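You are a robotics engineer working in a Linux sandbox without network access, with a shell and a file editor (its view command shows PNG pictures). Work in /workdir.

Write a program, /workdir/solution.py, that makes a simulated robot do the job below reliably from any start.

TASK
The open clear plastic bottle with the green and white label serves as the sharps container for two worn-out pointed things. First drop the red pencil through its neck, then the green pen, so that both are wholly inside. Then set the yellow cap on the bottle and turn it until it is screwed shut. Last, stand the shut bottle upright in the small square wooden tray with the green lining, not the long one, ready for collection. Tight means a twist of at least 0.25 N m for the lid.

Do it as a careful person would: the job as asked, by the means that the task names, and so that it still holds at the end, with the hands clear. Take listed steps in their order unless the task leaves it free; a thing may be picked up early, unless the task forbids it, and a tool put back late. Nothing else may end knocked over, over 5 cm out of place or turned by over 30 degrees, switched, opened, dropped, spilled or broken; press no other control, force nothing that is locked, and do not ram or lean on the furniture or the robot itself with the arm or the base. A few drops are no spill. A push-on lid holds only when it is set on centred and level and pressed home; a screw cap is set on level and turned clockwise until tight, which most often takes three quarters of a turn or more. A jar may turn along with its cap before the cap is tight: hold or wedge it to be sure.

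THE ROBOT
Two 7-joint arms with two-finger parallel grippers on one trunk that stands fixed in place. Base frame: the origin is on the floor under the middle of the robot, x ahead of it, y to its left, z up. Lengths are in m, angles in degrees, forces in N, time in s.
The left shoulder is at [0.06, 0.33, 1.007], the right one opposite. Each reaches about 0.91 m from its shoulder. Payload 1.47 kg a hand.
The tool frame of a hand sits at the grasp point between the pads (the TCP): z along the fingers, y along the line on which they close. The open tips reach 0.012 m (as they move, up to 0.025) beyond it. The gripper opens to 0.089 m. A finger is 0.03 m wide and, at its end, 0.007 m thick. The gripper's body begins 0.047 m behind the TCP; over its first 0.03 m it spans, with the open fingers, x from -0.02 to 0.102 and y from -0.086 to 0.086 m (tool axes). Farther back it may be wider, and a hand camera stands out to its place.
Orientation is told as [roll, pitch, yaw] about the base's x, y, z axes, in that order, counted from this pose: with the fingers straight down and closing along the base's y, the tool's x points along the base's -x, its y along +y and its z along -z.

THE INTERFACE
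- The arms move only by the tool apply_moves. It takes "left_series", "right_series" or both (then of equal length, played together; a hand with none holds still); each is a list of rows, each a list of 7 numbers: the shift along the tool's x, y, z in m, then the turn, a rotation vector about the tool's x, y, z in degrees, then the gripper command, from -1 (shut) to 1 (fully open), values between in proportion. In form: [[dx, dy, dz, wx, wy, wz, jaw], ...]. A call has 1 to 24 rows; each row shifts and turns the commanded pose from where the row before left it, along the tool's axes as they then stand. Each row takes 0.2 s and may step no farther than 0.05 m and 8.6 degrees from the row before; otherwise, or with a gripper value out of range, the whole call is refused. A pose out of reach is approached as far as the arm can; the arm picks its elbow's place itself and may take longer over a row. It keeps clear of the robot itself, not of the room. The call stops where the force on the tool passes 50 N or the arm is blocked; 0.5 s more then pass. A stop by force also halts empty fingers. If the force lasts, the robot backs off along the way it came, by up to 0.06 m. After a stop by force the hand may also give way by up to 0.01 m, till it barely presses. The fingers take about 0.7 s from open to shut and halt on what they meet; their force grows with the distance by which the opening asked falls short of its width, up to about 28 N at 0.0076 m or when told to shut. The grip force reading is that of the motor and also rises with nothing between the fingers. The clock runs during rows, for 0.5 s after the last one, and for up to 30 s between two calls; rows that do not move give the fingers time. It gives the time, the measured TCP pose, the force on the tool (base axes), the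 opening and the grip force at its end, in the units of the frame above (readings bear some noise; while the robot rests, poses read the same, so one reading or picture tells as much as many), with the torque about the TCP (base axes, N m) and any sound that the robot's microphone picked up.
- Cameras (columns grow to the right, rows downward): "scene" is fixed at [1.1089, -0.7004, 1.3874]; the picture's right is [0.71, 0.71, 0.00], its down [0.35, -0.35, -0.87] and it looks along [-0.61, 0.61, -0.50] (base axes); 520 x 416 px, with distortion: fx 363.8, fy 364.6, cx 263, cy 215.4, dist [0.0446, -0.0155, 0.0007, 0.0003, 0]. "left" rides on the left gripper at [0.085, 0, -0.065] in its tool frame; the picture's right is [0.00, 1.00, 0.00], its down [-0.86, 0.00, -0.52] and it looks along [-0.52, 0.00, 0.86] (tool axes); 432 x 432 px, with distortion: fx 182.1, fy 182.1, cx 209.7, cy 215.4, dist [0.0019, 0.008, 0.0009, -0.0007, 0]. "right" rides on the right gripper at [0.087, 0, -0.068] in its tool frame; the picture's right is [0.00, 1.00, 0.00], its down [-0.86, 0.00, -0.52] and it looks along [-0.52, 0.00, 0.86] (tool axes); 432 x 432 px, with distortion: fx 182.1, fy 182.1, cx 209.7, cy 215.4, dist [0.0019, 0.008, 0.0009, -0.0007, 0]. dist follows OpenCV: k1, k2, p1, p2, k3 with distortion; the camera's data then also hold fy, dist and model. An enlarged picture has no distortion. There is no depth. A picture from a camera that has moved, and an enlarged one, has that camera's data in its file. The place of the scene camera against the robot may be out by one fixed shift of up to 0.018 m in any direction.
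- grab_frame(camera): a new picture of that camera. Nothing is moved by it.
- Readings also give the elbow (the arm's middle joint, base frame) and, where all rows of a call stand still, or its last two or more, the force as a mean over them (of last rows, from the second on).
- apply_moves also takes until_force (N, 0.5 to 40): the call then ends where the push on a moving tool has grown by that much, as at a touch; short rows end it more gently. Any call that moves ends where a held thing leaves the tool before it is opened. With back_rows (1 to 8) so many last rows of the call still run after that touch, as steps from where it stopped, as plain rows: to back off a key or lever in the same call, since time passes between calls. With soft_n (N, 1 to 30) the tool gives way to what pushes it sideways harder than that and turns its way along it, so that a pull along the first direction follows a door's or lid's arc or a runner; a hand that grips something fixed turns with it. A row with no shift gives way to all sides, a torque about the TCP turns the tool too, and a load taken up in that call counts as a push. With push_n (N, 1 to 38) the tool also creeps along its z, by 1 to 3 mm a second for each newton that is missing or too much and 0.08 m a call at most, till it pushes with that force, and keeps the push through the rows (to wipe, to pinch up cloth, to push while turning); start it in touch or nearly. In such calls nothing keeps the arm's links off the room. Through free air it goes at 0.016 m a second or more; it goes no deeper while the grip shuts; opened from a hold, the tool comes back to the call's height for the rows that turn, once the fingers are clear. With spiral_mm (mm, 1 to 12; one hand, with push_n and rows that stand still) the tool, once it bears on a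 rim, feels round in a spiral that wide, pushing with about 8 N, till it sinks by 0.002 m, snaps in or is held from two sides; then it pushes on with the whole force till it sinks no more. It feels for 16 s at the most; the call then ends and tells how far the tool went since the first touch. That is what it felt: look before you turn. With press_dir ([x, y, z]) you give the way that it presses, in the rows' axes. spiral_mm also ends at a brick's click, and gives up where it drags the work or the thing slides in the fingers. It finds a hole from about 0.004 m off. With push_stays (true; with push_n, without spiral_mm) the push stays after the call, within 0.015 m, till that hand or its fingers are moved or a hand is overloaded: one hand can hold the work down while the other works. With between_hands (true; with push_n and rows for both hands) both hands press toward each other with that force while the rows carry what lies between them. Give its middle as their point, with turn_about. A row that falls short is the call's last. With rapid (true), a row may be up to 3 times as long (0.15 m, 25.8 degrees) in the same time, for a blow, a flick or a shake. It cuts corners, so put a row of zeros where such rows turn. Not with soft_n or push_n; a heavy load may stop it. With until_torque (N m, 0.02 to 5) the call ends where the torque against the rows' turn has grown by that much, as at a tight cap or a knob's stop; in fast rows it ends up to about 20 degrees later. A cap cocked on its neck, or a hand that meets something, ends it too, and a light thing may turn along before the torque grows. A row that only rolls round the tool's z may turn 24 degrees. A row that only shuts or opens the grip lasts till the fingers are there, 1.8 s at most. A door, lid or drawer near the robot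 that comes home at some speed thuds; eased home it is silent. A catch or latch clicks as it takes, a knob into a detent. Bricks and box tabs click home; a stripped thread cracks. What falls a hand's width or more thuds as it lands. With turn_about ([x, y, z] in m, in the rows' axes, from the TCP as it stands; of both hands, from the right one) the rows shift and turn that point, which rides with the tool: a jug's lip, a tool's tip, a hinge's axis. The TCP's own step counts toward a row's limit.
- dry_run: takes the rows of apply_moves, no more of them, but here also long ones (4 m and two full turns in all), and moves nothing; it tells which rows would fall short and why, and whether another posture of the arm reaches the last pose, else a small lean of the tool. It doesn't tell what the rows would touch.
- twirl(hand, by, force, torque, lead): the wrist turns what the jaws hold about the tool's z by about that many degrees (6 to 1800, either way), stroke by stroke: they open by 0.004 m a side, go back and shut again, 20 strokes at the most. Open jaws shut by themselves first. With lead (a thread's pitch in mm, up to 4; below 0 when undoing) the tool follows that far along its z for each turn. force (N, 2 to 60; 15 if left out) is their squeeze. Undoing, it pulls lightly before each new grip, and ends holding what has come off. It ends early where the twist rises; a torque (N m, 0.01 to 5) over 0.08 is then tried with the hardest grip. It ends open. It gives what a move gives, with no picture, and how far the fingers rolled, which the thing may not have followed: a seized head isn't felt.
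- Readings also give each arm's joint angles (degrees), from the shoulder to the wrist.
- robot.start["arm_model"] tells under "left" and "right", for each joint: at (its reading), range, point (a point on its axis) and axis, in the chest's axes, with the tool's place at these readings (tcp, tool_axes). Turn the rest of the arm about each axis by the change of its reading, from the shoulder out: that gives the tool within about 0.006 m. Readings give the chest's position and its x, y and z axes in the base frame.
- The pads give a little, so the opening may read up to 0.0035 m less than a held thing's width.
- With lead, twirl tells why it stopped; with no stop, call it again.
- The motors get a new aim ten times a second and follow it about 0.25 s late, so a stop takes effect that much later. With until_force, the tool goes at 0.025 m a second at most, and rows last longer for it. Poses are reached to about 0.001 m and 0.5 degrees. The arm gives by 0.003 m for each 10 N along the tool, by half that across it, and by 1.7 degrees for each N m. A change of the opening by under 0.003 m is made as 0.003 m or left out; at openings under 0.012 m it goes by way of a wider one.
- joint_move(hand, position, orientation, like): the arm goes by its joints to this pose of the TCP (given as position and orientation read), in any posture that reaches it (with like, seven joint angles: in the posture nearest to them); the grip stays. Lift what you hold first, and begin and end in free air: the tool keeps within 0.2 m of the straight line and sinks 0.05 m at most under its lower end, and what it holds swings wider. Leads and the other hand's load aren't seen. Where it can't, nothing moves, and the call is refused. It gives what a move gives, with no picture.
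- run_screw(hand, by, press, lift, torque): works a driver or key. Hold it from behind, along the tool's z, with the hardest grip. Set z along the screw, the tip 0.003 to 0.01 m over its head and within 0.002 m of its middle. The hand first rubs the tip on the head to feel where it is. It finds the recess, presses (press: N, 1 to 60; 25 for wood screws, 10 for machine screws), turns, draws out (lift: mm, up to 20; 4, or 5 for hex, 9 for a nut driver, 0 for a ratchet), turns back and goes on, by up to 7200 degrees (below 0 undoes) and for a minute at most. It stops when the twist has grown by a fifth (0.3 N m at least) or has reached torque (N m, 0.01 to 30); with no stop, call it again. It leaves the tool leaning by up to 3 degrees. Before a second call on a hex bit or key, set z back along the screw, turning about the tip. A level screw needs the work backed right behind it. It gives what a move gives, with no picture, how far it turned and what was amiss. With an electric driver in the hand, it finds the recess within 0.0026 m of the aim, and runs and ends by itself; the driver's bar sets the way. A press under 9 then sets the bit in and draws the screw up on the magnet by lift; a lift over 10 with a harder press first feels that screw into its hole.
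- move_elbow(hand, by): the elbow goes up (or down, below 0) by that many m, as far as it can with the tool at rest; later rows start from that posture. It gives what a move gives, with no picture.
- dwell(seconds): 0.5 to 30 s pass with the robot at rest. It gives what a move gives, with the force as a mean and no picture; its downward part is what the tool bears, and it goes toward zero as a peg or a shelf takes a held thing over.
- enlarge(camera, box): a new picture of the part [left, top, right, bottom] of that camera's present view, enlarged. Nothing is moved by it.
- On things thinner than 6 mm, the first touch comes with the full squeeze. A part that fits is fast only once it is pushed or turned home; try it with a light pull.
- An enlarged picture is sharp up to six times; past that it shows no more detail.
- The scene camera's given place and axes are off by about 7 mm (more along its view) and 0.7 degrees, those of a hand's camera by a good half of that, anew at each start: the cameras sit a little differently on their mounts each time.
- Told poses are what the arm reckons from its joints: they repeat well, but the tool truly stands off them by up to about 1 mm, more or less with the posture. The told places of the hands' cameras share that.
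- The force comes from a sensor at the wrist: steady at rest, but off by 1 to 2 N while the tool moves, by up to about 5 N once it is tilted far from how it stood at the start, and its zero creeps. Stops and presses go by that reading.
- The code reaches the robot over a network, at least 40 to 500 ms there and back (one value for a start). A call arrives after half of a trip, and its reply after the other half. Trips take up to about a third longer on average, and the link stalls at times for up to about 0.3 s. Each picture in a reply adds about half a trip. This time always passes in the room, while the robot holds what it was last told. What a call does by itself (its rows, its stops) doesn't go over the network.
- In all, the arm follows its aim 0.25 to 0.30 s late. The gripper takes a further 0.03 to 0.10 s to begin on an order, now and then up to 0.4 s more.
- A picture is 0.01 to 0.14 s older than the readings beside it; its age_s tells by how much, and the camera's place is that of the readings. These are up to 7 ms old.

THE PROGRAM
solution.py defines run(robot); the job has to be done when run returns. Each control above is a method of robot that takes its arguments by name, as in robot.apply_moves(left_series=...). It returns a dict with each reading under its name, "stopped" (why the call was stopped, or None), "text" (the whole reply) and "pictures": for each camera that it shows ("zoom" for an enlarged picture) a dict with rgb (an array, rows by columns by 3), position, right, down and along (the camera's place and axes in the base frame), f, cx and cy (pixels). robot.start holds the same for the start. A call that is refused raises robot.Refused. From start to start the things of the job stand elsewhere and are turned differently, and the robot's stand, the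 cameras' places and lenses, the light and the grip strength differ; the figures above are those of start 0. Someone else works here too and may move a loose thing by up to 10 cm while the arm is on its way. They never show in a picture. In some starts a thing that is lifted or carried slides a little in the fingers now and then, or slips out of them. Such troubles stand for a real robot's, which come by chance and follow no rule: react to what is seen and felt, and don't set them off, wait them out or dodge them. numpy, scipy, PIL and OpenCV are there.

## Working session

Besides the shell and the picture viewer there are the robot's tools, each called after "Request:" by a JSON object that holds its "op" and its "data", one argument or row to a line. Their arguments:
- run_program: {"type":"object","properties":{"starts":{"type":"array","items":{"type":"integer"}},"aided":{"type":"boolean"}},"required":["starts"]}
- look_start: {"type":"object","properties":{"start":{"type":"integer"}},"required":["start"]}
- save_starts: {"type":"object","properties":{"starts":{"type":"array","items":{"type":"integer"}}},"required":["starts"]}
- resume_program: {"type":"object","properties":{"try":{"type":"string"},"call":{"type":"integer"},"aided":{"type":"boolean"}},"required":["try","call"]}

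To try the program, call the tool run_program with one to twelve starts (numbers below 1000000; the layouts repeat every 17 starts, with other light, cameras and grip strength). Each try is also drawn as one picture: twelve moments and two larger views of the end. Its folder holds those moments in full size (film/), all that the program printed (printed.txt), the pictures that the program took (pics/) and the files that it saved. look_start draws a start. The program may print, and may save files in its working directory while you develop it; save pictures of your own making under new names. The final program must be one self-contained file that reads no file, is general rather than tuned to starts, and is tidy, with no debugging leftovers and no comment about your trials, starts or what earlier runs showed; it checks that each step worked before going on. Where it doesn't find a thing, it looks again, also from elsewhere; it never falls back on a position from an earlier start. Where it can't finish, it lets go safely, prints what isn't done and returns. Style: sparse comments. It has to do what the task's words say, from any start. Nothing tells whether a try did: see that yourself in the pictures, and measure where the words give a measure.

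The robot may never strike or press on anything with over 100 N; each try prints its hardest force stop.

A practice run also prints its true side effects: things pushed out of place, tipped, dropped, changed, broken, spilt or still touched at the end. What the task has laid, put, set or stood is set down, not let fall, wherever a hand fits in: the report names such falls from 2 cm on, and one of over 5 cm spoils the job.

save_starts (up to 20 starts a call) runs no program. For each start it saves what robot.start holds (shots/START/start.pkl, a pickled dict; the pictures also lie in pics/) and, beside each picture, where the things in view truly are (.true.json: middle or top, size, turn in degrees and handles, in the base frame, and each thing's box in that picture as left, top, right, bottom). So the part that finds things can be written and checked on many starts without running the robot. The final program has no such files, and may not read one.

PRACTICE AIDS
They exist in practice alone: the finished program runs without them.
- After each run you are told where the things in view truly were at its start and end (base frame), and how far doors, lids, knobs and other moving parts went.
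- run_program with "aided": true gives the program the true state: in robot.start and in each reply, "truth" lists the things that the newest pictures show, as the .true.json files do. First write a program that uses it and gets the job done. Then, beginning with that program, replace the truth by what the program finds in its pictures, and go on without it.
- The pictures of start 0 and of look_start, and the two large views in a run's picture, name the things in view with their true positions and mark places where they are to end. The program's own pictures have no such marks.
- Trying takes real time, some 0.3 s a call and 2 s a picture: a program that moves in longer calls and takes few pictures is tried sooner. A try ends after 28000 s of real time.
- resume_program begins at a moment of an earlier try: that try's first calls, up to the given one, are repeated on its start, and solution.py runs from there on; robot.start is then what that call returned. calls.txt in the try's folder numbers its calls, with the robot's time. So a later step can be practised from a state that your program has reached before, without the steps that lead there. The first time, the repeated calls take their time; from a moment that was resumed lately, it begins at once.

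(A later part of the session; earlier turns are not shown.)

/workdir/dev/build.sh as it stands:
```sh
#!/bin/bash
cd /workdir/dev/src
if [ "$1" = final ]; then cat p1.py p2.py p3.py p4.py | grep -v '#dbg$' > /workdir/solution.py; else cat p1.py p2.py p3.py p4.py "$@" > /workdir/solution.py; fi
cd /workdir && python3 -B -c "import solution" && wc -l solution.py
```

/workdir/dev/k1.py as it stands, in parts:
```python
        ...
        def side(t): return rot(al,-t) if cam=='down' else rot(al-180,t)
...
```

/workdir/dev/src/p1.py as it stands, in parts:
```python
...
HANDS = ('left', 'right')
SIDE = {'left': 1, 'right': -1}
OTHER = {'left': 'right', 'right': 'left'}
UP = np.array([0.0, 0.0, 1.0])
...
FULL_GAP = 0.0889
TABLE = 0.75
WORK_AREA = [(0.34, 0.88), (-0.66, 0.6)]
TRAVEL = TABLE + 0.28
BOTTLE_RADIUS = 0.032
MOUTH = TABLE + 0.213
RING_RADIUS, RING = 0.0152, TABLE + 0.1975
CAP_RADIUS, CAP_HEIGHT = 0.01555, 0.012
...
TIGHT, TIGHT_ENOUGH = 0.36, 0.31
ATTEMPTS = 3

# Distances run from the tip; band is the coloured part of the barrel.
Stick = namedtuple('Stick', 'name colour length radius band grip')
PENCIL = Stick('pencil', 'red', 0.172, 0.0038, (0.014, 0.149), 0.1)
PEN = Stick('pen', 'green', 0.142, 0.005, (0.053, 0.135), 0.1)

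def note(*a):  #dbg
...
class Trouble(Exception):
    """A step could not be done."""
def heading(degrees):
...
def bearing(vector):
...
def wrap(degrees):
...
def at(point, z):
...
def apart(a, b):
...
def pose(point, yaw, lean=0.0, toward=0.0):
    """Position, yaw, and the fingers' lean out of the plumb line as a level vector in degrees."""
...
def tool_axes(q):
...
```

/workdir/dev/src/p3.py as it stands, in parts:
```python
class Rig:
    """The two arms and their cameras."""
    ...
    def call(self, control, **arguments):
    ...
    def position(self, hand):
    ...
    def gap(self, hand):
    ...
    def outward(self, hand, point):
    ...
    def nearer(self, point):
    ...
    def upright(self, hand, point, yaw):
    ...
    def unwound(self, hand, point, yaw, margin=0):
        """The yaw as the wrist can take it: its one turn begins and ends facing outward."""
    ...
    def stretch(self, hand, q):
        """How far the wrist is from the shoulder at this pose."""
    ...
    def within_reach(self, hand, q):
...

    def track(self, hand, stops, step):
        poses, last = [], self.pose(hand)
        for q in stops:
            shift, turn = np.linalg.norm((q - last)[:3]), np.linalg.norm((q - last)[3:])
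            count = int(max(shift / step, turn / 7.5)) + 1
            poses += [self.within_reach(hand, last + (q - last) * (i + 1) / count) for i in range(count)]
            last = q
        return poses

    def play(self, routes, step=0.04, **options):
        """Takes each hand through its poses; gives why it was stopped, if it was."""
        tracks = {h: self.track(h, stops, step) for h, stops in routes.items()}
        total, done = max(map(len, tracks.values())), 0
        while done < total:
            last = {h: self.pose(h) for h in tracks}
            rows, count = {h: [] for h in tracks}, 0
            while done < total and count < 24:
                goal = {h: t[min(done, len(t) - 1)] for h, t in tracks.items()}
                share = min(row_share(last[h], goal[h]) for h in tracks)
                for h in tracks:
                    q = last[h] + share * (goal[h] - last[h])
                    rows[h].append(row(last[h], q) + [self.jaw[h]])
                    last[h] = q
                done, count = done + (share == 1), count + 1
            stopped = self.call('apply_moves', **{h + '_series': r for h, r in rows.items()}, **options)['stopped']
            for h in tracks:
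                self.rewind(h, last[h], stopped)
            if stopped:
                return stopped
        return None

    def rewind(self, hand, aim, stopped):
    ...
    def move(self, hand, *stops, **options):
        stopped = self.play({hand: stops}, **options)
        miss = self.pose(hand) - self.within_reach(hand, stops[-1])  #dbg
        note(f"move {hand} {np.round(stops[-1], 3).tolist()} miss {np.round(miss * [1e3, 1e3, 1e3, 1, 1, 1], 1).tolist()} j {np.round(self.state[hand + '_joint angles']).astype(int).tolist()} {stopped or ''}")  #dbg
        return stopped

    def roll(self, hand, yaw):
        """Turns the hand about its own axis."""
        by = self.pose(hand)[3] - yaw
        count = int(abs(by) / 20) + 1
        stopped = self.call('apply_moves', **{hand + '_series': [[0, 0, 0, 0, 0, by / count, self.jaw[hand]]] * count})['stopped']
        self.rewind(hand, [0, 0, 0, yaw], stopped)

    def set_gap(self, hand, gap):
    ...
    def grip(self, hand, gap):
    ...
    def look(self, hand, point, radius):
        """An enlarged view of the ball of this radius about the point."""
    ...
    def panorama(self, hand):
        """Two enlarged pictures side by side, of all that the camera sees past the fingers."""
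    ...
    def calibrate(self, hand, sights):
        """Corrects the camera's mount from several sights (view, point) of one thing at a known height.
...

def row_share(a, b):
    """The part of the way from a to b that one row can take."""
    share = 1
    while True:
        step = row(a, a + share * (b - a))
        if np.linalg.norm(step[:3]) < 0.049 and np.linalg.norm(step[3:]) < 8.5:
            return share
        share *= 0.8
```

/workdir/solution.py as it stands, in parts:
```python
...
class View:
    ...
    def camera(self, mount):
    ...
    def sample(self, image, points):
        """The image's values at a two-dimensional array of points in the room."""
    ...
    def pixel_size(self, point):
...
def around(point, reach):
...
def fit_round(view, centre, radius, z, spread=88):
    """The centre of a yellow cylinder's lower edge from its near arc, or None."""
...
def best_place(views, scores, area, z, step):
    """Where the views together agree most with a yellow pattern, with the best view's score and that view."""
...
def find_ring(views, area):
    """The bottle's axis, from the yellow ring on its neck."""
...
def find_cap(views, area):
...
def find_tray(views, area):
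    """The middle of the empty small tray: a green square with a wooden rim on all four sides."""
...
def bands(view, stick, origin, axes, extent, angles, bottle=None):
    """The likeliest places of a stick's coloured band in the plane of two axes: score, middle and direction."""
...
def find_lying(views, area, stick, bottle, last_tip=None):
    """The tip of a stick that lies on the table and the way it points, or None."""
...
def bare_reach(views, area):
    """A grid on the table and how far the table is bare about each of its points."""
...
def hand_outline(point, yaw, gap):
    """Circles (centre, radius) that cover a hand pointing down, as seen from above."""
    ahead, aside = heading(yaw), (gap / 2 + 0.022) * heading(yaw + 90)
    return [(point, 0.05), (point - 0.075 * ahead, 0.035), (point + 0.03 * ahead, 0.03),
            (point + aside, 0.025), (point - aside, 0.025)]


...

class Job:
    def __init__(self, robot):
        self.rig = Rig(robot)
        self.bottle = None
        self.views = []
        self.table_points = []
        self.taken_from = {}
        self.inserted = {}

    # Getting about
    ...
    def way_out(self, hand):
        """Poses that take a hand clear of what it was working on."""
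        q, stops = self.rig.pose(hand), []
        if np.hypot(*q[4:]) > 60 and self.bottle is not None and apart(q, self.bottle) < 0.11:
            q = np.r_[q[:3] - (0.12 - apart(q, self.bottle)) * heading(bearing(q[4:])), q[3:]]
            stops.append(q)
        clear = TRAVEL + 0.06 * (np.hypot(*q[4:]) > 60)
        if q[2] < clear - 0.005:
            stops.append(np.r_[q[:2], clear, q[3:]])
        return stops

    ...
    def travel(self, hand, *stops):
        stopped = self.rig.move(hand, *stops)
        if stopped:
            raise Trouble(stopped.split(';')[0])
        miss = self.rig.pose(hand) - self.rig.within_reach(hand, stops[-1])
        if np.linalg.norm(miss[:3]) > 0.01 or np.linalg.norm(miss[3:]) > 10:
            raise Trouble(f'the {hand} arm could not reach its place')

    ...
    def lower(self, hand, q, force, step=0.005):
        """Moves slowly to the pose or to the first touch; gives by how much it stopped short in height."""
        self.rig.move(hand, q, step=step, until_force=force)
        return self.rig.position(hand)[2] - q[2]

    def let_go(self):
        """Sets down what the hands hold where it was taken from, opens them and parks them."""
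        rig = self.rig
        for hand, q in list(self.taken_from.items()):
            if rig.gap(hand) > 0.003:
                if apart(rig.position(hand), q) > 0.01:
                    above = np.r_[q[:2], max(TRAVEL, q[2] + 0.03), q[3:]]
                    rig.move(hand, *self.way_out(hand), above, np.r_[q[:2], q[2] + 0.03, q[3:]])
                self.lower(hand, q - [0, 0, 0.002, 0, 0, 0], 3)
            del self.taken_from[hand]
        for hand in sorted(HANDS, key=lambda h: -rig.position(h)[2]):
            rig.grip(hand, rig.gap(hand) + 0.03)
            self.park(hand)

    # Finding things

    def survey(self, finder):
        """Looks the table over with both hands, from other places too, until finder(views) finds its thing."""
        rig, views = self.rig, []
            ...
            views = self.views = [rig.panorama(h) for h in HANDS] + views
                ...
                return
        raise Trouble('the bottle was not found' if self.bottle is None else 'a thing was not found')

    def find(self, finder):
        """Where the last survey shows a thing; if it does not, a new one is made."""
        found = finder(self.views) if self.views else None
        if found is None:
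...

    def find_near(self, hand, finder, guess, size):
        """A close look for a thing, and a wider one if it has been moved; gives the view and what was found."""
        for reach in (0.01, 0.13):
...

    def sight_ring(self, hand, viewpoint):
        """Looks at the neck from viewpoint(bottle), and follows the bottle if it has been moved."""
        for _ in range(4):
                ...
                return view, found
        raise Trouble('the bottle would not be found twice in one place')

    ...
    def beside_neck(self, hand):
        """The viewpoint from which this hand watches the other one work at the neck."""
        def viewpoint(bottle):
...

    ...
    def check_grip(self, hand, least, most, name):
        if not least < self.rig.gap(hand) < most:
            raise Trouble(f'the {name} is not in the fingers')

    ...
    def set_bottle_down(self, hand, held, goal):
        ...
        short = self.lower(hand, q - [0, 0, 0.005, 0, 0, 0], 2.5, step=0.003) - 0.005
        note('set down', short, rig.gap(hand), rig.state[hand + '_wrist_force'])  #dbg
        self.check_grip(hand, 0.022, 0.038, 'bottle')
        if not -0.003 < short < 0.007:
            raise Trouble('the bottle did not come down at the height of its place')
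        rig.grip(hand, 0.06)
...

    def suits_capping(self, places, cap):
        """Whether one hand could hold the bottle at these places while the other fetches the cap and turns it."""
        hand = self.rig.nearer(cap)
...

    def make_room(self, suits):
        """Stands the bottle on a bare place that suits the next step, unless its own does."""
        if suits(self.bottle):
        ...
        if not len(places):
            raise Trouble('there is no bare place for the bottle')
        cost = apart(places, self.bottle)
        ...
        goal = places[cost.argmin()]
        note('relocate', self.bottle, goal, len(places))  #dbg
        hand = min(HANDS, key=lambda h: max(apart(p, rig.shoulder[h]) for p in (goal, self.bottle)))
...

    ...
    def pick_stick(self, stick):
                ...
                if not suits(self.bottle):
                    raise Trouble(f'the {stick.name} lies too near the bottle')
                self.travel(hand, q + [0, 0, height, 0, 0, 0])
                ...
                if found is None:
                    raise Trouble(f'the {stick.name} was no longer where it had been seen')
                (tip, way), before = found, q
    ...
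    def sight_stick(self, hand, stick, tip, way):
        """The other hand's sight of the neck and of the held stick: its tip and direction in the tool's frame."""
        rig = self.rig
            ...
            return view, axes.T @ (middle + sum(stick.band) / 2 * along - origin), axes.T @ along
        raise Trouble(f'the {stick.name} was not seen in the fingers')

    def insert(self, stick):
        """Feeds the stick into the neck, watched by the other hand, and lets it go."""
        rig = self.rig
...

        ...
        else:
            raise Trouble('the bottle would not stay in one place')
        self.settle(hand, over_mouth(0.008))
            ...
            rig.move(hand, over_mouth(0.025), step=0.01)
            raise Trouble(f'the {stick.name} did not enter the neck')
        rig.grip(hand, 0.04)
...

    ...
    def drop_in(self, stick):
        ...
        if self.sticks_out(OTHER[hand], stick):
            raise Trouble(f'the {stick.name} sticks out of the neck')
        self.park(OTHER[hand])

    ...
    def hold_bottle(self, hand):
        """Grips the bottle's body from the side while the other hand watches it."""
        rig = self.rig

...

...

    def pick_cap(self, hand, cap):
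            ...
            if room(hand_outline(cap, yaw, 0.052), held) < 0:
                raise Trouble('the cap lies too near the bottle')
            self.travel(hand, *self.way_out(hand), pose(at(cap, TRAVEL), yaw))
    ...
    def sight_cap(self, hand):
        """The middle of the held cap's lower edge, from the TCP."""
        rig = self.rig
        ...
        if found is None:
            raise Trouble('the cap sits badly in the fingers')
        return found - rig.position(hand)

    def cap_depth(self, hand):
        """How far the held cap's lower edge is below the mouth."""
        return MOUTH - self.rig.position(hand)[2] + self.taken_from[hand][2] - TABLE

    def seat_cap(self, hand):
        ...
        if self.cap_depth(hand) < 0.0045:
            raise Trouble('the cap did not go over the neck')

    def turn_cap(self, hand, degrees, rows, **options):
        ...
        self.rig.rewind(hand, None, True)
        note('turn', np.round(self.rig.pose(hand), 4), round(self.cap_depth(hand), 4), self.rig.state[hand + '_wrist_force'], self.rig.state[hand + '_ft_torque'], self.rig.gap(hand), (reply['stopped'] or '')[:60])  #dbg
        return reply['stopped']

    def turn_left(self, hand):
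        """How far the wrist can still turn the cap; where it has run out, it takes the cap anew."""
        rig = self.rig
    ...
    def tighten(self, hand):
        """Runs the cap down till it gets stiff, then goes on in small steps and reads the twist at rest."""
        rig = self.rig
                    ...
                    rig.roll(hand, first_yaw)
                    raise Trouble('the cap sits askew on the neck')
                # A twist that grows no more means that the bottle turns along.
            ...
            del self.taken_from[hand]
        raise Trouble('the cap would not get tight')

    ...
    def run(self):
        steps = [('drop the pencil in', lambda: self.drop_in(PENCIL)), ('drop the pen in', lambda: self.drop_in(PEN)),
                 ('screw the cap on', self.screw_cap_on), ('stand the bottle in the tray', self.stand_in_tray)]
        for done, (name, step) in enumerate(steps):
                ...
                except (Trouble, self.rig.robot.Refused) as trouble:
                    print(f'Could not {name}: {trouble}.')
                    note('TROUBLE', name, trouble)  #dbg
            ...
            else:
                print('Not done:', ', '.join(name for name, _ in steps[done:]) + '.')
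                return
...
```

View /workdir/pics/m.png

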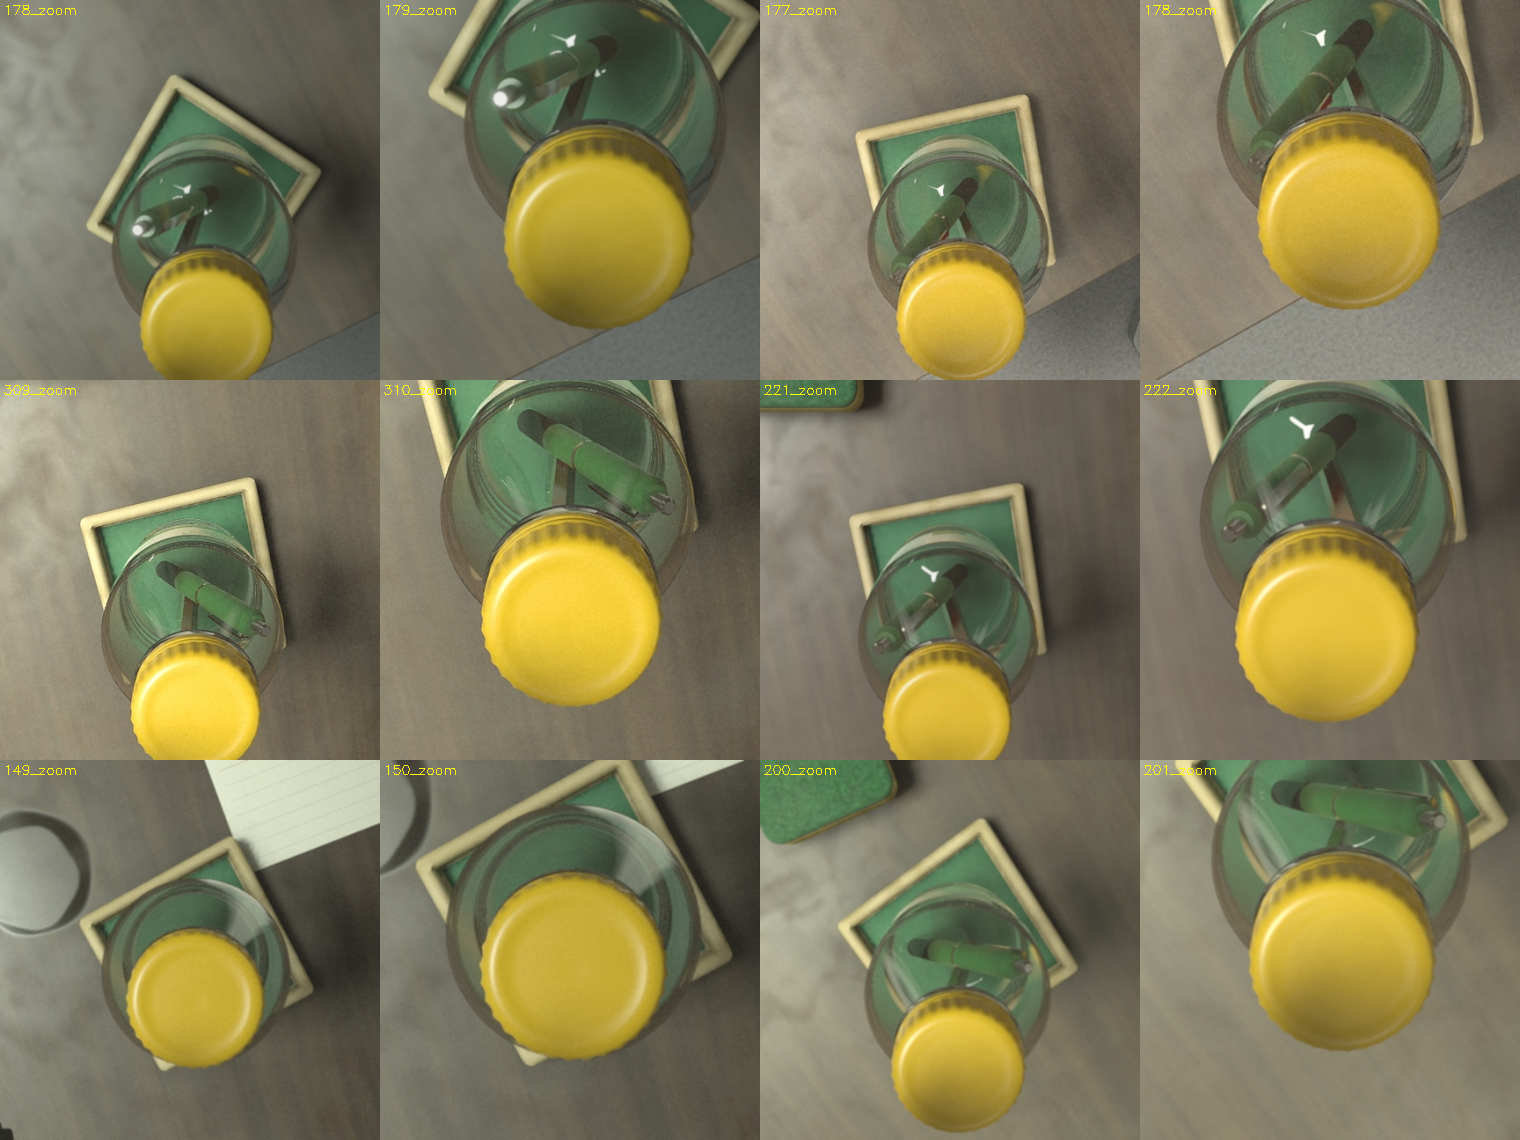

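```bash
cd /workdir/dev/src; cp p4.py ../p4_v1.py; python3 - <<'E'
s=open('p3.py').read()
def rep(a,b,n=1):
    global s
    assert s.count(a)==n,(a,s.count(a))
    s=s.replace(a,b)
rep("def track(self, hand, stops, step):","def track(self, hand, stops, step, pace):")
rep("count = int(max(shift / step, turn / 7.5)) + 1","count = int(max(shift / step, turn / 7.5 / pace)) + 1")
rep("""        tracks = {h: self.track(h, stops, step) for h, stops in routes.items()}
""","""        pace = 2.8 if options.get('rapid') else 1
        tracks = {h: self.track(h, stops, step, pace) for h, stops in routes.items()}
""")
rep("row_share(last[h], goal[h])","row_share(last[h], goal[h], pace)")
rep("def row_share(a, b):","def row_share(a, b, pace):")
rep("np.linalg.norm(step[:3]) < 0.049 and np.linalg.norm(step[3:]) < 8.5:","np.linalg.norm(step[:3]) < 0.049 * pace and np.linalg.norm(step[3:]) < 8.5 * pace:")
rep("""            for h in tracks:
                self.rewind(h, last[h], stopped)
            if stopped:
""","""            for h in tracks:
                self.rewind(h, last[h], stopped)
                miss = self.pose(h) - last[h]  #dbg
                note(f"move {h} {np.round(last[h], 3).tolist()} rows {count} miss {np.round(miss * [1e3, 1e3, 1e3, 1, 1, 1], 1).tolist()} j {np.round(self.state[h + '_joint angles']).astype(int).tolist()} {stopped or ''}")  #dbg
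            if stopped:
""")
a=s.index("        stopped = self.play({hand: stops}, **options)"); b=s.index("    def roll(")
s=s[:a]+"        return self.play({hand: stops}, **options)\n\n"+s[b:]
open('p3.py','w').write(s)
s=open('p1.py').read()
rep("ATTEMPTS = 3","ATTEMPTS = 6")
rep("Stick = namedtuple('Stick', 'name colour length radius band grip')","Stick = namedtuple('Stick', 'name colour length radius band')")
rep("(0.014, 0.149), 0.1)","(0.014, 0.149))")
rep("(0.053, 0.135), 0.1)","(0.053, 0.135))\nSTICK_GRIP, PINCH_HEIGHT = 0.085, 0.0262")
open('p1.py','w').write(s)
E
cat > p4.py <<'E'

def hand_outline(point, yaw, gap):
    """Circles (centre, radius) that cover a hand pointing down, as seen from above."""
    ahead, aside = heading(yaw), (gap / 2 + 0.022) * heading(yaw + 90)
    return [(point, 0.05), (point - 0.075 * ahead, 0.035), (point + 0.03 * ahead, 0.03),
            (point + aside, 0.025), (point - aside, 0.025)]


def holder_outline(point, approach):
    """The same for a hand that comes at the point from the side."""
    return [(point - back * heading(approach), radius)
            for back, radius in ((0, 0.05), (0.04, 0.085), (0.12, 0.06), (0.2, 0.06), (0.28, 0.06))]


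def room(these, those):
    return np.min([apart(a, b) - r - s for a, r in these for b, s in those], 0)


def raised(q, height):
    return q + [0, 0, height, 0, 0, 0]


def at_height(q, z):
    return np.r_[q[:2], z, q[3:]]


class Job:
    def __init__(self, robot):
        self.rig = Rig(robot)
        self.bottle = None
        self.tray = None
        self.views = []
        self.table_points = []
        self.taken_from = {}
        self.aimed_by = {}

    # Getting about

    def way_out(self, hand):
        """Poses that take a hand clear of what it was working on."""
        q, stops = self.rig.pose(hand), []
        level = np.hypot(*q[4:]) > 60
        if level and q[2] < MOUTH and apart(q, self.bottle) < 0.11:
            q = np.r_[q[:3] - (0.12 - apart(q, self.bottle)) * heading(bearing(q[4:])), q[3:]]
            stops.append(q)
        clear = LEVEL_TRAVEL if level else TRAVEL
        return stops + [at_height(q, clear)] if q[2] < clear - 0.005 else stops

    def park(self, hand):
        rig = self.rig
        point = np.array([0.42, 0.43 * SIDE[hand], TRAVEL + 0.1])
        turned = rig.pose(hand)[3] - rig.outward(hand, rig.position(hand))
        rig.move(hand, *self.way_out(hand), pose(point, rig.outward(hand, point) + np.clip(turned, 30, 330)))

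    def arrive(self, routes, **options):
        stopped = self.rig.play(routes, **options)
        if stopped:
            raise Trouble(stopped.split(';')[0])
        for hand, stops in routes.items():
            miss = self.rig.pose(hand) - self.rig.within_reach(hand, stops[-1])
            if np.linalg.norm(miss[:3]) > 0.01 or np.linalg.norm(miss[3:]) > 10:
                raise Trouble(f'the {hand} arm could not reach its place')

    def travel(self, hand, *stops, **options):
        self.arrive({hand: stops}, **options)

    def lower(self, hand, q, force=3, step=0.005):
        """Moves slowly to the pose or to the first touch; gives by how much it stopped short in height."""
        self.rig.move(hand, q, step=step, until_force=force)
        return self.rig.position(hand)[2] - q[2]

    def check_grip(self, hand, name):
        least, most = GRIP_WIDTHS[name]
        if not least < self.rig.gap(hand) < most:
            raise Trouble(f'the {name} is not in the fingers')

    def take(self, hand, name, q):
        """Comes down along the fingers to the pose and shuts them."""
        rig = self.rig
        self.travel(hand, q - np.r_[0.02 * tool_axes(q)[:, 2], 0, 0, 0])
        if self.lower(hand, q, 4) > 0.003:
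            raise Trouble(f'the fingers met something on their way to the {name}')
        rig.move(hand, q, q)
        rig.grip(hand, 0.0)
        self.taken_from[hand] = rig.pose(hand)
        note('took', name, rig.gap(hand), rig.pose(hand) - q, rig.state[hand + '_wrist_force'])  #dbg
        self.check_grip(hand, name)

    def let_go(self):
        """Sets down what the hands hold where it was taken from, opens them and parks them."""
        rig = self.rig
        while self.taken_from:
            hand, q = self.taken_from.popitem()
            if rig.gap(hand) > 0.003:
                if apart(rig.position(hand), q) > 0.01:
                    lifted = raised(q, 0.035)
                    if q[2] > RING:
                        rig.move(hand, at_height(rig.pose(hand), lifted[2]), lifted, step=0.025)
                    else:
                        rig.move(hand, *self.way_out(hand), at_height(q, LEVEL_TRAVEL), lifted)
                self.lower(hand, raised(q, -0.002))
        for hand in sorted(HANDS, key=lambda h: -rig.position(h)[2]):
            rig.grip(hand, min(rig.gap(hand) + 0.03, FULL_GAP))
            self.park(hand)

    # Finding things

    def survey(self, finder=bool):
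        """Looks the table over with both hands, from other places too, until finder(views) finds its thing."""
        rig, views = self.rig, []
        for x, y, z, yaw in LOOKOUTS:
            rig.play({h: self.way_out(h) + 2 * [rig.upright(h, np.array([x, y * SIDE[h], z]), yaw * SIDE[h])]
                      for h in HANDS})
            views = self.views = [rig.panorama(h) for h in HANDS] + views
            bottle = find_ring(views, WORK_AREA)
            note('survey', bottle, best_place.score)  #dbg
            if bottle is not None:
                self.bottle = bottle
                found = finder(views)
                if found is not None:
                    return found
        if bottle is None:
            raise Trouble('the bottle was not found')
        return None

    def find(self, name, finder):
        """Where the last survey shows a thing; if it does not, a new one is made."""
        found = finder(self.views) if self.views else None
        if found is None:
            found = self.survey(finder)
        if found is None:
            raise Trouble(f'the {name} was not found')
        return found

    def find_near(self, hand, name, finder, guess, size):
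        """A close look for a thing, and a wider one if it has been moved; gives the view and what was found."""
        for reach in (0.01, 0.13):
            view = self.rig.look(hand, guess, size + reach)
            found = finder([view], around(guess, 0.003 + reach))
            note('near', hand, name, reach, found, getattr(best_place, 'score', 0), getattr(view, 'share', 0), getattr(view, 'swell', 0))  #dbg
            if found is not None:
                return view, found
        raise Trouble(f'the {name} was no longer where it had been seen')

    def sight_ring(self, hand, viewpoint):
        """Looks at the neck from viewpoint(bottle), and follows the bottle if it has been moved."""
        for _ in range(4):
            q = viewpoint(self.bottle)
            self.travel(hand, q, q)
            view, found = self.find_near(hand, 'bottle', find_ring, self.bottle, RING_RADIUS + 0.005)
            moved, self.bottle = apart(found, self.bottle), found
            if moved < 0.012 and view.pixel_size(found) < 0.0004:
                return view, found
        raise Trouble('the bottle would not be found twice in one place')

    def check_bottle(self, hand, viewpoint, tolerance):
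        before = self.bottle
        if apart(self.sight_ring(hand, viewpoint)[1], before) > tolerance:
            raise Trouble('the bottle has been moved')

    def over_neck(self, hand, turned):
        def viewpoint(bottle):
            q = self.rig.within_reach(hand, pose(at(bottle, TRAVEL), self.rig.outward(hand, bottle) + turned))
            return np.r_[bottle - (TRAVEL - RING) * tool_axes(q)[:, 2], q[3:]]
        return viewpoint

    def approach(self, hand, point):
        """The heading along which this hand comes at the point from the side."""
        far = np.clip((apart(point, self.rig.shoulder[hand]) - 0.8) / 0.08, 0, 1)
        return self.rig.outward(hand, point) - SIDE[hand] * (45 - 25 * far)

    def beside_neck(self, hand):
        """The viewpoint from which this hand watches the other one work at the neck."""
        def viewpoint(bottle):
            way = self.approach(OTHER[hand], bottle) - 90 * SIDE[hand]
            out = self.rig.outward(hand, bottle - 0.12 * heading(way))
            way = out + SIDE[hand] * max(SIDE[hand] * wrap(way - out), 18)
            return self.rig.viewpoint(hand, bottle - 0.24 * heading(way) + 0.14 * UP, way, 46, way)
        return viewpoint

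    def measure_neck(self, hand):
        """Finds the bottle's axis from three sides, which also corrects the hand's camera."""
        first, second = (240, 60)[::SIDE[hand]]
        sights = [self.sight_ring(hand, self.over_neck(hand, first))]
        self.rig.roll(hand, self.rig.pose(hand)[3] + second - first)
        sights += [self.sight_ring(hand, self.over_neck(hand, second)), self.sight_ring(hand, self.beside_neck(hand))]
        found = self.rig.calibrate(hand, sights)
        if found is None:
            raise Trouble('the sights of the bottle disagree')
        self.bottle = found

    # Carrying the bottle

    def neck_grasp(self, hand, place, goal):
        """The pose that holds the neck at this place, leaning outward far enough to reach bottle and goal."""
        rig = self.rig
        toward = rig.outward(hand, max(goal, self.bottle, key=lambda p: apart(p, rig.shoulder[hand])))
        lean = 12
        while lean < 50 and max(rig.stretch(hand, pose(at(p, MOUTH + 0.035), 0, lean, toward))
                                for p in (goal, self.bottle)) > 0.62:
            lean += 2
        q = pose(at(place, RING), toward + 180, lean, toward)
        return drawn_back(q, 0.016)

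    def bottle_hand(self, goal):
        """Chooses the hand that carries the bottle to the goal, and gets it ready."""
        rig = self.rig
        hand = min(HANDS, key=lambda h: max(apart(p, rig.shoulder[h]) for p in (goal, self.bottle)))
        self.park(OTHER[hand])
        rig.set_gap(hand, 0.06)
        if not rig.sightings[hand]:
            self.measure_neck(hand)
            self.park(hand)
        return hand

    def move_bottle(self, hand, goal):
        """Takes the bottle by its neck, carries it low to the goal and stands it there."""
        rig = self.rig
        q = self.neck_grasp(hand, self.bottle, goal)
        offset = q - np.r_[self.bottle, 0, 0, 0]
        self.check_bottle(hand, lambda bottle: drawn_back(offset + np.r_[bottle, 0, 0, 0], 0.06), 0.025)
        self.take(hand, 'neck', offset + np.r_[self.bottle, 0, 0, 0])
        held = self.taken_from[hand]
        q = offset + np.r_[at(goal, RING + goal[2] - TABLE), 0, 0, 0]
        over = at_height(q, held[2] + 0.032)
        self.travel(hand, at_height(held, over[2]), over, over, step=0.025)
        self.check_grip(hand, 'neck')
        short = self.lower(hand, raised(q, -0.005), step=0.004) - 0.005
        note('set down', short, rig.gap(hand), rig.pose(hand) - q, rig.state[hand + '_wrist_force'])  #dbg
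        self.check_grip(hand, 'neck')
        if not -0.003 < short < 0.008:
            raise Trouble('the bottle did not come down at the height of its place')
        del self.taken_from[hand]
        rig.grip(hand, 0.06)
        self.bottle = at(goal, RING)
        self.check_bottle(hand, lambda bottle: drawn_back(offset + np.r_[bottle, 0, 0, 0], 0.07), 0.012)

    def suits_capping(self, places, cap):
        """Whether one hand could hold the bottle at these places while the other fetches the cap and turns it."""
        hand = self.rig.nearer(cap)
        held = holder_outline(places, self.approach(OTHER[hand], places))
        free = np.max([room(hand_outline(cap, yaw, 0.05), held) for yaw, _ in self.cap_yaws(hand, cap)], 0)
        return ((free > 0.005) & (np.abs(apart(places, self.rig.shoulder[hand]) - 0.5) < 0.135)
                & (apart(places, self.rig.shoulder[OTHER[hand]]) < 0.82))

    def make_room(self, suits):
        """Stands the bottle on a bare place that suits the next step, unless its own does."""
        if suits(self.bottle):
            return
        self.survey()
        grid, bare = bare_reach(self.views, WORK_AREA)
        grid, bare = grid[::2, ::2].reshape(-1, 3), bare[::2, ::2].ravel()
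        cap, tray = find_cap(self.views, WORK_AREA), find_tray(self.views, WORK_AREA)
        front = min(p[0] for p in self.table_points + [self.bottle, cap, tray] if p is not None)
        places = grid[(bare > BOTTLE_RADIUS + 0.01) & (grid[:, 0] > front - 0.03)]
        margin = 0.012 * heading(np.arange(0, 360, 60))[:, None]
        places = places[suits(places + margin).all(0)]
        if not len(places):
            raise Trouble('there is no bare place for the bottle')
        cost = apart(places, self.bottle)
        if cap is not None:
            cost += 0.3 * ~self.suits_capping(places + margin, cap).all(0)
        goal = places[cost.argmin()]
        note('relocate', self.bottle, goal, len(places))  #dbg
        hand = self.bottle_hand(goal)
        self.move_bottle(hand, goal)
        self.park(hand)

    # The pencil and the pen

    def stick_finder(self, stick):
        return lambda views: find_lying(views, WORK_AREA, stick, self.bottle)

    def pick_stick(self, stick):
        """Grips the stick with its point toward the hand's camera, the other hand waiting by the bottle."""
        rig = self.rig
        tip, way = self.find(stick.name, self.stick_finder(stick))
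        self.table_points += [tip, tip - stick.length * way]
        point = at(tip - STICK_GRIP * way, TABLE + PINCH_HEIGHT)
        hand = 'left' if apart(point, rig.shoulder['right']) > 0.71 and point[1] > 0 else 'right'
        watcher = OTHER[hand]
        q = pose(point, rig.unwound(hand, point, bearing(way) + 180, margin=6))

        def suits(bottle, margin=0.01):
            return room(hand_outline(q[:3], q[3], 0.03), [(bottle, BOTTLE_RADIUS)]) > margin

        self.make_room(suits)
        if not rig.sightings[watcher]:
            self.park(hand)
            self.measure_neck(watcher)
        else:
            self.park(hand)
            self.sight_ring(watcher, self.beside_neck(watcher))
        rig.set_gap(hand, 0.03)
        self.arrive({hand: [at_height(q, TRAVEL + 0.1), at_height(q, TRAVEL)],
                     watcher: [rig.pose(watcher) + [0, 0.18 * SIDE[watcher], 0.05, 0, 0, 0]]})
        for height, radius, tolerance in ((0.13, 0.2, 0.025), (0.045, 0.11, 0.015)):
            if not suits(self.bottle, 0):
                raise Trouble(f'the {stick.name} lies too near the bottle')
            self.travel(hand, raised(q, height))
            middle = tip - stick.length / 2 * way
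            found = find_lying([rig.look(hand, middle, radius)], around(middle, 0.13), stick, self.bottle, tip)
            note('stick', stick.name, found, find_lying.dbg[:4])  #dbg
            if found is None or apart(found[0], tip) > tolerance or found[1] @ way < 0.97:
                raise Trouble(f'the {stick.name} was no longer where it had been seen')
            tip, way = found
            turned = q[3] + wrap(bearing(way) + 180 - q[3]) - rig.outward(hand, q)
            q = pose(at(tip - STICK_GRIP * way, q[2]), rig.outward(hand, q) + np.clip(turned, 6, 354))
        self.take(hand, stick.name, q)
        return hand

    def raise_stick(self, hand, goal):
        """Lifts the stick to the goal, where it hangs point down.

        The fingers are made level on the way up: pointing down, only their very tips keep it from falling.
        """
        q, watcher = self.rig.pose(hand), OTHER[hand]
        toward = self.approach(hand, q)
        free = room(holder_outline(q[:3], toward), [(self.bottle, BOTTLE_RADIUS)]) > 0.07
        level = pose(at(q, LEVEL_TRAVEL), q[3] + np.clip(goal[3] - q[3], -90, 90), 90, toward)
        self.arrive({hand: [raised(q, 0.03) if free else at_height(q, TRAVEL), level, goal, goal],
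                     watcher: [self.beside_neck(watcher)(self.bottle)]}, step=0.07, rapid=True)

    def sight_stick(self, hand, stick, tip, way):
        """The other hand's sight of the neck and of the held stick: its tip and direction in the tool's frame."""
        rig = self.rig
        self.check_grip(hand, stick.name)
        origin, axes = rig.position(hand), rig.axes(hand)
        middle = origin + axes @ (tip - sum(stick.band) / 2 * way)
        view = rig.look(OTHER[hand], 0.6 * middle + 0.4 * self.bottle, 0.125)
        plane = np.array([axes @ way, axes @ np.cross(way, [0, 1, 0])])
        for score, middle, along in bands(view, stick, middle, plane, [(-0.15, 0.15), (-0.06, 0.06)], range(-40, 41, 2)):
            note('held', round(float(score), 2), view.share, axes.T @ (middle + sum(stick.band) / 2 * along - origin), axes.T @ along)  #dbg
            return (find_ring([view], around(self.bottle, 0.01)),
                    axes.T @ (middle + sum(stick.band) / 2 * along - origin), axes.T @ along)
        raise Trouble(f'the {stick.name} was not seen in the fingers')

    def insert(self, stick):
        """Feeds the stick into the neck, watched by the other hand, and lets it go."""
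        rig = self.rig
        hand = self.pick_stick(stick)
        tip, way = np.array([STICK_GRIP, 0, PINCH_HEIGHT - stick.radius]), np.array([1.0, 0, 0])

        def over_mouth(height, back=0.0):
            toward = self.approach(hand, self.bottle)
            q = pose(self.bottle, rig.unwound(hand, self.bottle, toward), 90 - bearing(way[::2]), toward)
            q[:3] = at(self.bottle, MOUTH + height) - back * heading(toward) - tool_axes(q) @ tip
            return q

        self.raise_stick(hand, over_mouth(0.04, 0.06))
        for _ in range(3):
            ring, tip, way = self.sight_stick(hand, stick, tip, way)
            note('ring', ring, self.bottle)  #dbg
            if ring is not None and apart(ring, self.bottle) < 0.006:
                break
            self.sight_ring(OTHER[hand], self.beside_neck(OTHER[hand]))
            self.travel(hand, at_height(over_mouth(0, 0.06), max(over_mouth(0.04)[2], LEVEL_TRAVEL)))
        else:
            raise Trouble('the bottle would not stay in one place')
        if tip[0] < 0.06 or way[0] < 0.9:
            raise Trouble(f'the {stick.name} sits badly in the fingers')
        self.aimed_by[stick] = hand
        self.travel(hand, over_mouth(0.03, 0.04), over_mouth(0.025), over_mouth(0.01), over_mouth(0.01))
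        short = self.lower(hand, over_mouth(-min(0.05, tip[0] - 0.035)), 2.5)
        ring, tip, way = self.sight_stick(hand, stick, tip, way)
        point, along = rig.position(hand) + rig.axes(hand) @ tip, rig.axes(hand) @ way
        through = point + along * (MOUTH - point[2]) / along[2]
        note('inserted', short, ring, self.bottle, point, through)  #dbg
        if ring is None or point[2] > MOUTH - 0.015 or apart(through, ring) > 0.011:
            rig.move(hand, over_mouth(0.03), step=0.01)
            raise Trouble(f'the {stick.name} did not enter the neck')
        del self.taken_from[hand]
        rig.grip(hand, 0.04)
        self.travel(hand, *self.way_out(hand), rig.pose(hand) + [0, 0, 0.1, 0, 0, 0])

    def sticks_out(self, hand, stick):
        view = self.rig.look(hand, at(self.bottle, MOUTH), 0.1)
        across = np.linspace(-0.012, 0.012, 25)[:, None] * heading(bearing(self.bottle - view.eye) + 90)
        above = at(self.bottle, MOUTH + 0.004) + np.linspace(0, 0.012, 6)[:, None, None] * UP
        shown = view.sample(view.colour[stick.colour], above + across).mean(0)
        note('after', shown.max(), np.median(shown))  #dbg
        return shown.max() - max(np.median(shown), 0) > 0.15

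    def drop_in(self, stick):
        # A stick that was lost over the mouth and lies nowhere on the table has fallen in.
        if stick in self.aimed_by and self.survey(self.stick_finder(stick)) is None:
            watcher = OTHER[self.aimed_by[stick]]
            self.park(OTHER[watcher])
            self.sight_ring(watcher, self.beside_neck(watcher))
        else:
            self.aimed_by.pop(stick, None)
            self.insert(stick)
        if self.sticks_out(OTHER[self.aimed_by[stick]], stick):
            raise Trouble(f'the {stick.name} sticks out of the neck')

    # The cap

    def hold_bottle(self, hand):
        """Grips the bottle's body from the side while the other hand watches it."""
        rig, watcher = self.rig, OTHER[hand]

        def beside(back, z=TABLE + 0.115):
            toward = self.approach(hand, self.bottle)
            return pose(at(self.bottle - back * heading(toward), z), rig.unwound(hand, self.bottle, toward), 70, toward)

        rig.set_gap(hand, FULL_GAP)
        self.travel(hand, *self.way_out(hand), beside(0.13, LEVEL_TRAVEL))
        self.check_bottle(watcher, self.beside_neck(watcher), 0.02)
        for back in (0.13, 0.07):
            self.travel(hand, beside(back))
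            self.check_bottle(watcher, self.beside_neck(watcher), 0.008)
        self.travel(hand, beside(0.008), step=0.015)
        rig.move(hand, beside(0.008), beside(0.008))
        rig.grip(hand, 0.054)
        note('hold', rig.gap(hand), rig.state[hand + '_wrist_force'])  #dbg
        self.check_grip(hand, 'bottle')

    def cap_yaws(self, hand, cap):
        """The yaws at which both fingers find bare table beside the cap, each with its margin."""
        grid, bare = bare_reach(self.views, around(cap, 0.09))
        yaws = self.rig.outward(hand, cap) + np.arange(60, 331, 10)
        spots = cap + 0.037 * heading(yaws[:, None] + [-90, 90])
        margins = np.minimum(ndimage.map_coordinates(bare, ((spots - grid[0, 0]) / 0.0025).T[:2], order=1).min(0), 0.018)
        return [(yaw, margin) for yaw, margin in zip(yaws, margins) if margin > margins.max() - 0.005]

    def cap_yaw(self, hand, cap):
        """The yaw that keeps the hand clear of the bottle and leaves the wrist a long stroke."""
        held = holder_outline(self.bottle, self.approach(OTHER[hand], self.bottle))
        out = self.rig.outward(hand, self.bottle)
        note('cap yaws', [(round(y), round(m * 1e3), round(1e3 * room(hand_outline(cap, y, 0.05), held))) for y, m in self.cap_yaws(hand, cap)])  #dbg
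        return max((min(room(hand_outline(cap, yaw, 0.05), held), 0.03) + margin - abs(yaw - out - 300) / 30000, yaw)
                   for yaw, margin in self.cap_yaws(hand, cap) if 20 < yaw - out < 340)[1]

    def pick_cap(self, hand, cap, yaw):
        """Grips the cap; gives the middle of its lower edge, from the TCP."""
        rig = self.rig
        self.travel(hand, *self.way_out(hand), pose(at(cap, TRAVEL), yaw))
        for height in (0.16, 0.07):
            held = holder_outline(self.bottle, self.approach(OTHER[hand], self.bottle))
            if room(hand_outline(cap, yaw, 0.05), held) < -0.003:
                raise Trouble('the cap lies too near the bottle')
            q = pose(at(cap, TABLE + height), yaw)
            self.travel(hand, q, q)
            before, cap = cap, self.find_near(hand, 'cap', find_cap, cap, CAP_RADIUS + 0.008)[1]
            if apart(cap, before) > 0.02:
                raise Trouble('the cap has been moved')
        self.take(hand, 'cap', pose(at(cap, TABLE + 0.0275), yaw))
        guess = at(rig.position(hand), TABLE)
        view = rig.look(hand, guess + 0.006 * UP, 0.028)
        found = fit_round(view, guess, CAP_RADIUS, TABLE, spread=70)
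        note('held cap', found is not None and rig.axes(hand).T @ (found - rig.position(hand)), view.share, view.swell, rig.axes(hand).T @ (cap - rig.position(hand)))  #dbg
        if found is None:
            raise Trouble('the cap sits badly in the fingers')
        return found - rig.position(hand)

    def cap_depth(self, hand):
        """How far the held cap's lower edge is below the mouth."""
        return MOUTH - self.rig.position(hand)[2] + self.taken_from[hand][2] - TABLE

    def seat_cap(self, hand, offset):
        rig = self.rig
        q = pose(at(self.bottle, MOUTH + 0.008) - offset, rig.pose(hand)[3])
        above = raised(q, 0.015)
        self.travel(hand, at_height(rig.pose(hand), above[2]), above, q, q, step=0.048)
        self.lower(hand, raised(q, -0.019), step=0.002)
        note('seated', self.cap_depth(hand), rig.position(hand) - q[:3], rig.state[hand + '_wrist_force'])  #dbg
        self.check_grip(hand, 'cap')
        if self.cap_depth(hand) < 0.0052:
            self.turn_cap(hand, 0, 3, push_n=8, spiral_mm=3)
            note('spiral', self.cap_depth(hand), rig.position(hand) - q[:3], rig.state['stopped'])  #dbg
        if self.cap_depth(hand) < 0.0045:
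            raise Trouble('the cap did not go over the neck')

    def turn_cap(self, hand, degrees, rows, **options):
        reply = self.rig.call('apply_moves', **{hand + '_series': [[0, 0, 0, 0, 0, degrees, -1]] * rows}, **options)
        self.rig.rewind(hand, None, True)
        note('turn', np.round(self.rig.pose(hand), 4), round(self.cap_depth(hand), 4), self.rig.state[hand + '_wrist_force'], self.rig.state[hand + '_ft_torque'], self.rig.gap(hand), (reply['stopped'] or '')[:60])  #dbg
        self.check_grip(hand, 'cap')
        return reply['stopped']

    def stroke(self, hand):
        """How far the wrist can still turn the cap; where it has run out, it takes the cap anew."""
        rig = self.rig
        out = rig.outward(hand, self.bottle)
        if rig.pose(hand)[3] < out + 22:
            rig.grip(hand, 0.045)
            rig.roll(hand, out + 255)
            rig.grip(hand, 0.0)
            self.check_grip(hand, 'cap')
        return rig.pose(hand)[3] - out - 15

    def tighten(self, hand):
        """Runs the cap down till it gets stiff, then goes on in small steps and reads the twist at rest."""
        rig = self.rig
        idle, seated = rig.state[hand + '_ft_torque'][2], rig.pose(hand)
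        for _ in range(8):
            if not self.turn_cap(hand, 5, int(min(self.stroke(hand) / 5, 24)), push_n=4, until_torque=0.1):
                continue
            twists = []
            while len(twists) < 14 and (len(twists) < 3 or twists[-1] > 0.08):
                self.stroke(hand)
                self.turn_cap(hand, 3, 1)
                twists.append(rig.state[hand + '_ft_torque'][2] - idle)
                if twists[-1] > 0.15 and rig.position(hand)[2] > seated[2] - 0.0012:
                    rig.roll(hand, seated[3])
                    raise Trouble('the cap sits askew on the neck')
                # A twist that grows no more means that the bottle turns along.
                if twists[-1] > TIGHT or len(twists) > 6 and min(twists[-3:]) > TIGHT_ENOUGH:
                    return
        if rig.position(hand)[2] < seated[2] - 0.0012:
            del self.taken_from[hand]
        raise Trouble('the cap would not get tight')

    def screw_cap_on(self):
        rig = self.rig
        cap = self.find('cap', lambda views: find_cap(views, WORK_AREA))
        self.make_room(lambda places: self.suits_capping(places, cap))
        hand = rig.nearer(cap)
        self.park(hand)
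        self.hold_bottle(OTHER[hand])
        yaw = self.cap_yaw(hand, cap)
        rig.set_gap(hand, 0.05)
        # Neck and cap are measured at the same yaw, so that what is amiss with the camera cancels out.
        self.travel(hand, pose(at(self.bottle, TRAVEL + 0.03), yaw))
        self.sight_ring(hand, lambda bottle: pose(at(bottle, MOUTH + 0.04), yaw))
        self.seat_cap(hand, self.pick_cap(hand, cap, yaw))
        self.tighten(hand)
        del self.taken_from[hand]
        rig.grip(hand, 0.055)
        rig.move(hand, *self.way_out(hand))
        rig.grip(OTHER[hand], FULL_GAP)
        self.park(OTHER[hand])

    # The tray

    def stand_in_tray(self):
        rig = self.rig
        if self.tray is not None:
            self.survey()
            if apart(self.bottle, self.tray) < 0.015 and find_tray(self.views, WORK_AREA) is None:
                return
        tray = self.find('tray', lambda views: find_tray(views, WORK_AREA))
        hand = self.bottle_hand(tray)
        q = at_height(drawn_back(self.neck_grasp(hand, tray, tray), 0.05), TRAVEL)
        self.travel(hand, *self.way_out(hand), q, q)
        self.tray = self.find_near(hand, 'tray', find_tray, tray, 0.06)[1]
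        self.move_bottle(hand, self.tray)
        if find_tray([rig.look(hand, self.tray, 0.2)], around(self.tray, 0.15)) is not None:
            raise Trouble('the tray has been moved')
        self.park(hand)

    def run(self):
        steps = [('drop the pencil in', lambda: self.drop_in(PENCIL)), ('drop the pen in', lambda: self.drop_in(PEN)),
                 ('screw the cap on', self.screw_cap_on), ('stand the bottle in the tray', self.stand_in_tray)]
        for done, (name, step) in enumerate(steps):
            for _ in range(ATTEMPTS):
                try:
                    step()
                    note('DONE', name)  #dbg
                    break
                except (Trouble, self.rig.robot.Refused) as trouble:
                    print(f'Could not {name}: {trouble}.')
                    note('TROUBLE', name, trouble)  #dbg
                    self.let_go()
                    self.views = []
            else:
                print('Not done:', ', '.join(name for name, _ in steps[done:]) + '.')
                return


def run(robot):
    Job(robot).run()
E
python3 - <<'E'
s=open('p4.py').read()
s=s.replace('''class Job:
''','''def drawn_back(q, distance):
    return q - np.r_[distance * tool_axes(q)[:, 2], 0, 0, 0]


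class Job:
''',1).replace("q - np.r_[0.02 * tool_axes(q)[:, 2], 0, 0, 0])","drawn_back(q, 0.02))")
s=s.replace('''        if not rig.sightings[watcher]:
            self.park(hand)
            self.measure_neck(watcher)
        else:
            self.park(hand)
            self.sight_ring(watcher, self.beside_neck(watcher))
''','''        self.park(hand)
        if rig.sightings[watcher]:
            self.sight_ring(watcher, self.beside_neck(watcher))
        else:
            self.measure_neck(watcher)
''')
open('p4.py','w').write(s)
s=open('p1.py').read()
s=s.replace("TRAVEL = TABLE + 0.28\n","LOOKOUTS = (0.6, 0.19, 1.18, 5), (0.52, 0.3, 1.2, 0), (0.62, 0.16, 1.12, 80), (0.5, 0.18, 1.15, 180)\nTRAVEL, LEVEL_TRAVEL = TABLE + 0.28, TABLE + 0.34\n")
s=s.replace("STICK_GRIP, PINCH_HEIGHT = 0.085, 0.0262","STICK_GRIP, PINCH_HEIGHT = 0.085, 0.0262\nGRIP_WIDTHS = {'pencil': (0.003, 0.016), 'pen': (0.003, 0.016), 'cap': (0.027, 0.036), 'neck': (0.022, 0.038),\n               'bottle': (0.058, 0.068)}")
open('p1.py','w').write(s)
E
cd /workdir; dev/build.sh; python3 -m pyflakes solution.py 2>&1 | head
```

```text
1137 solution.py
python3.13: No module named pyflakes
```

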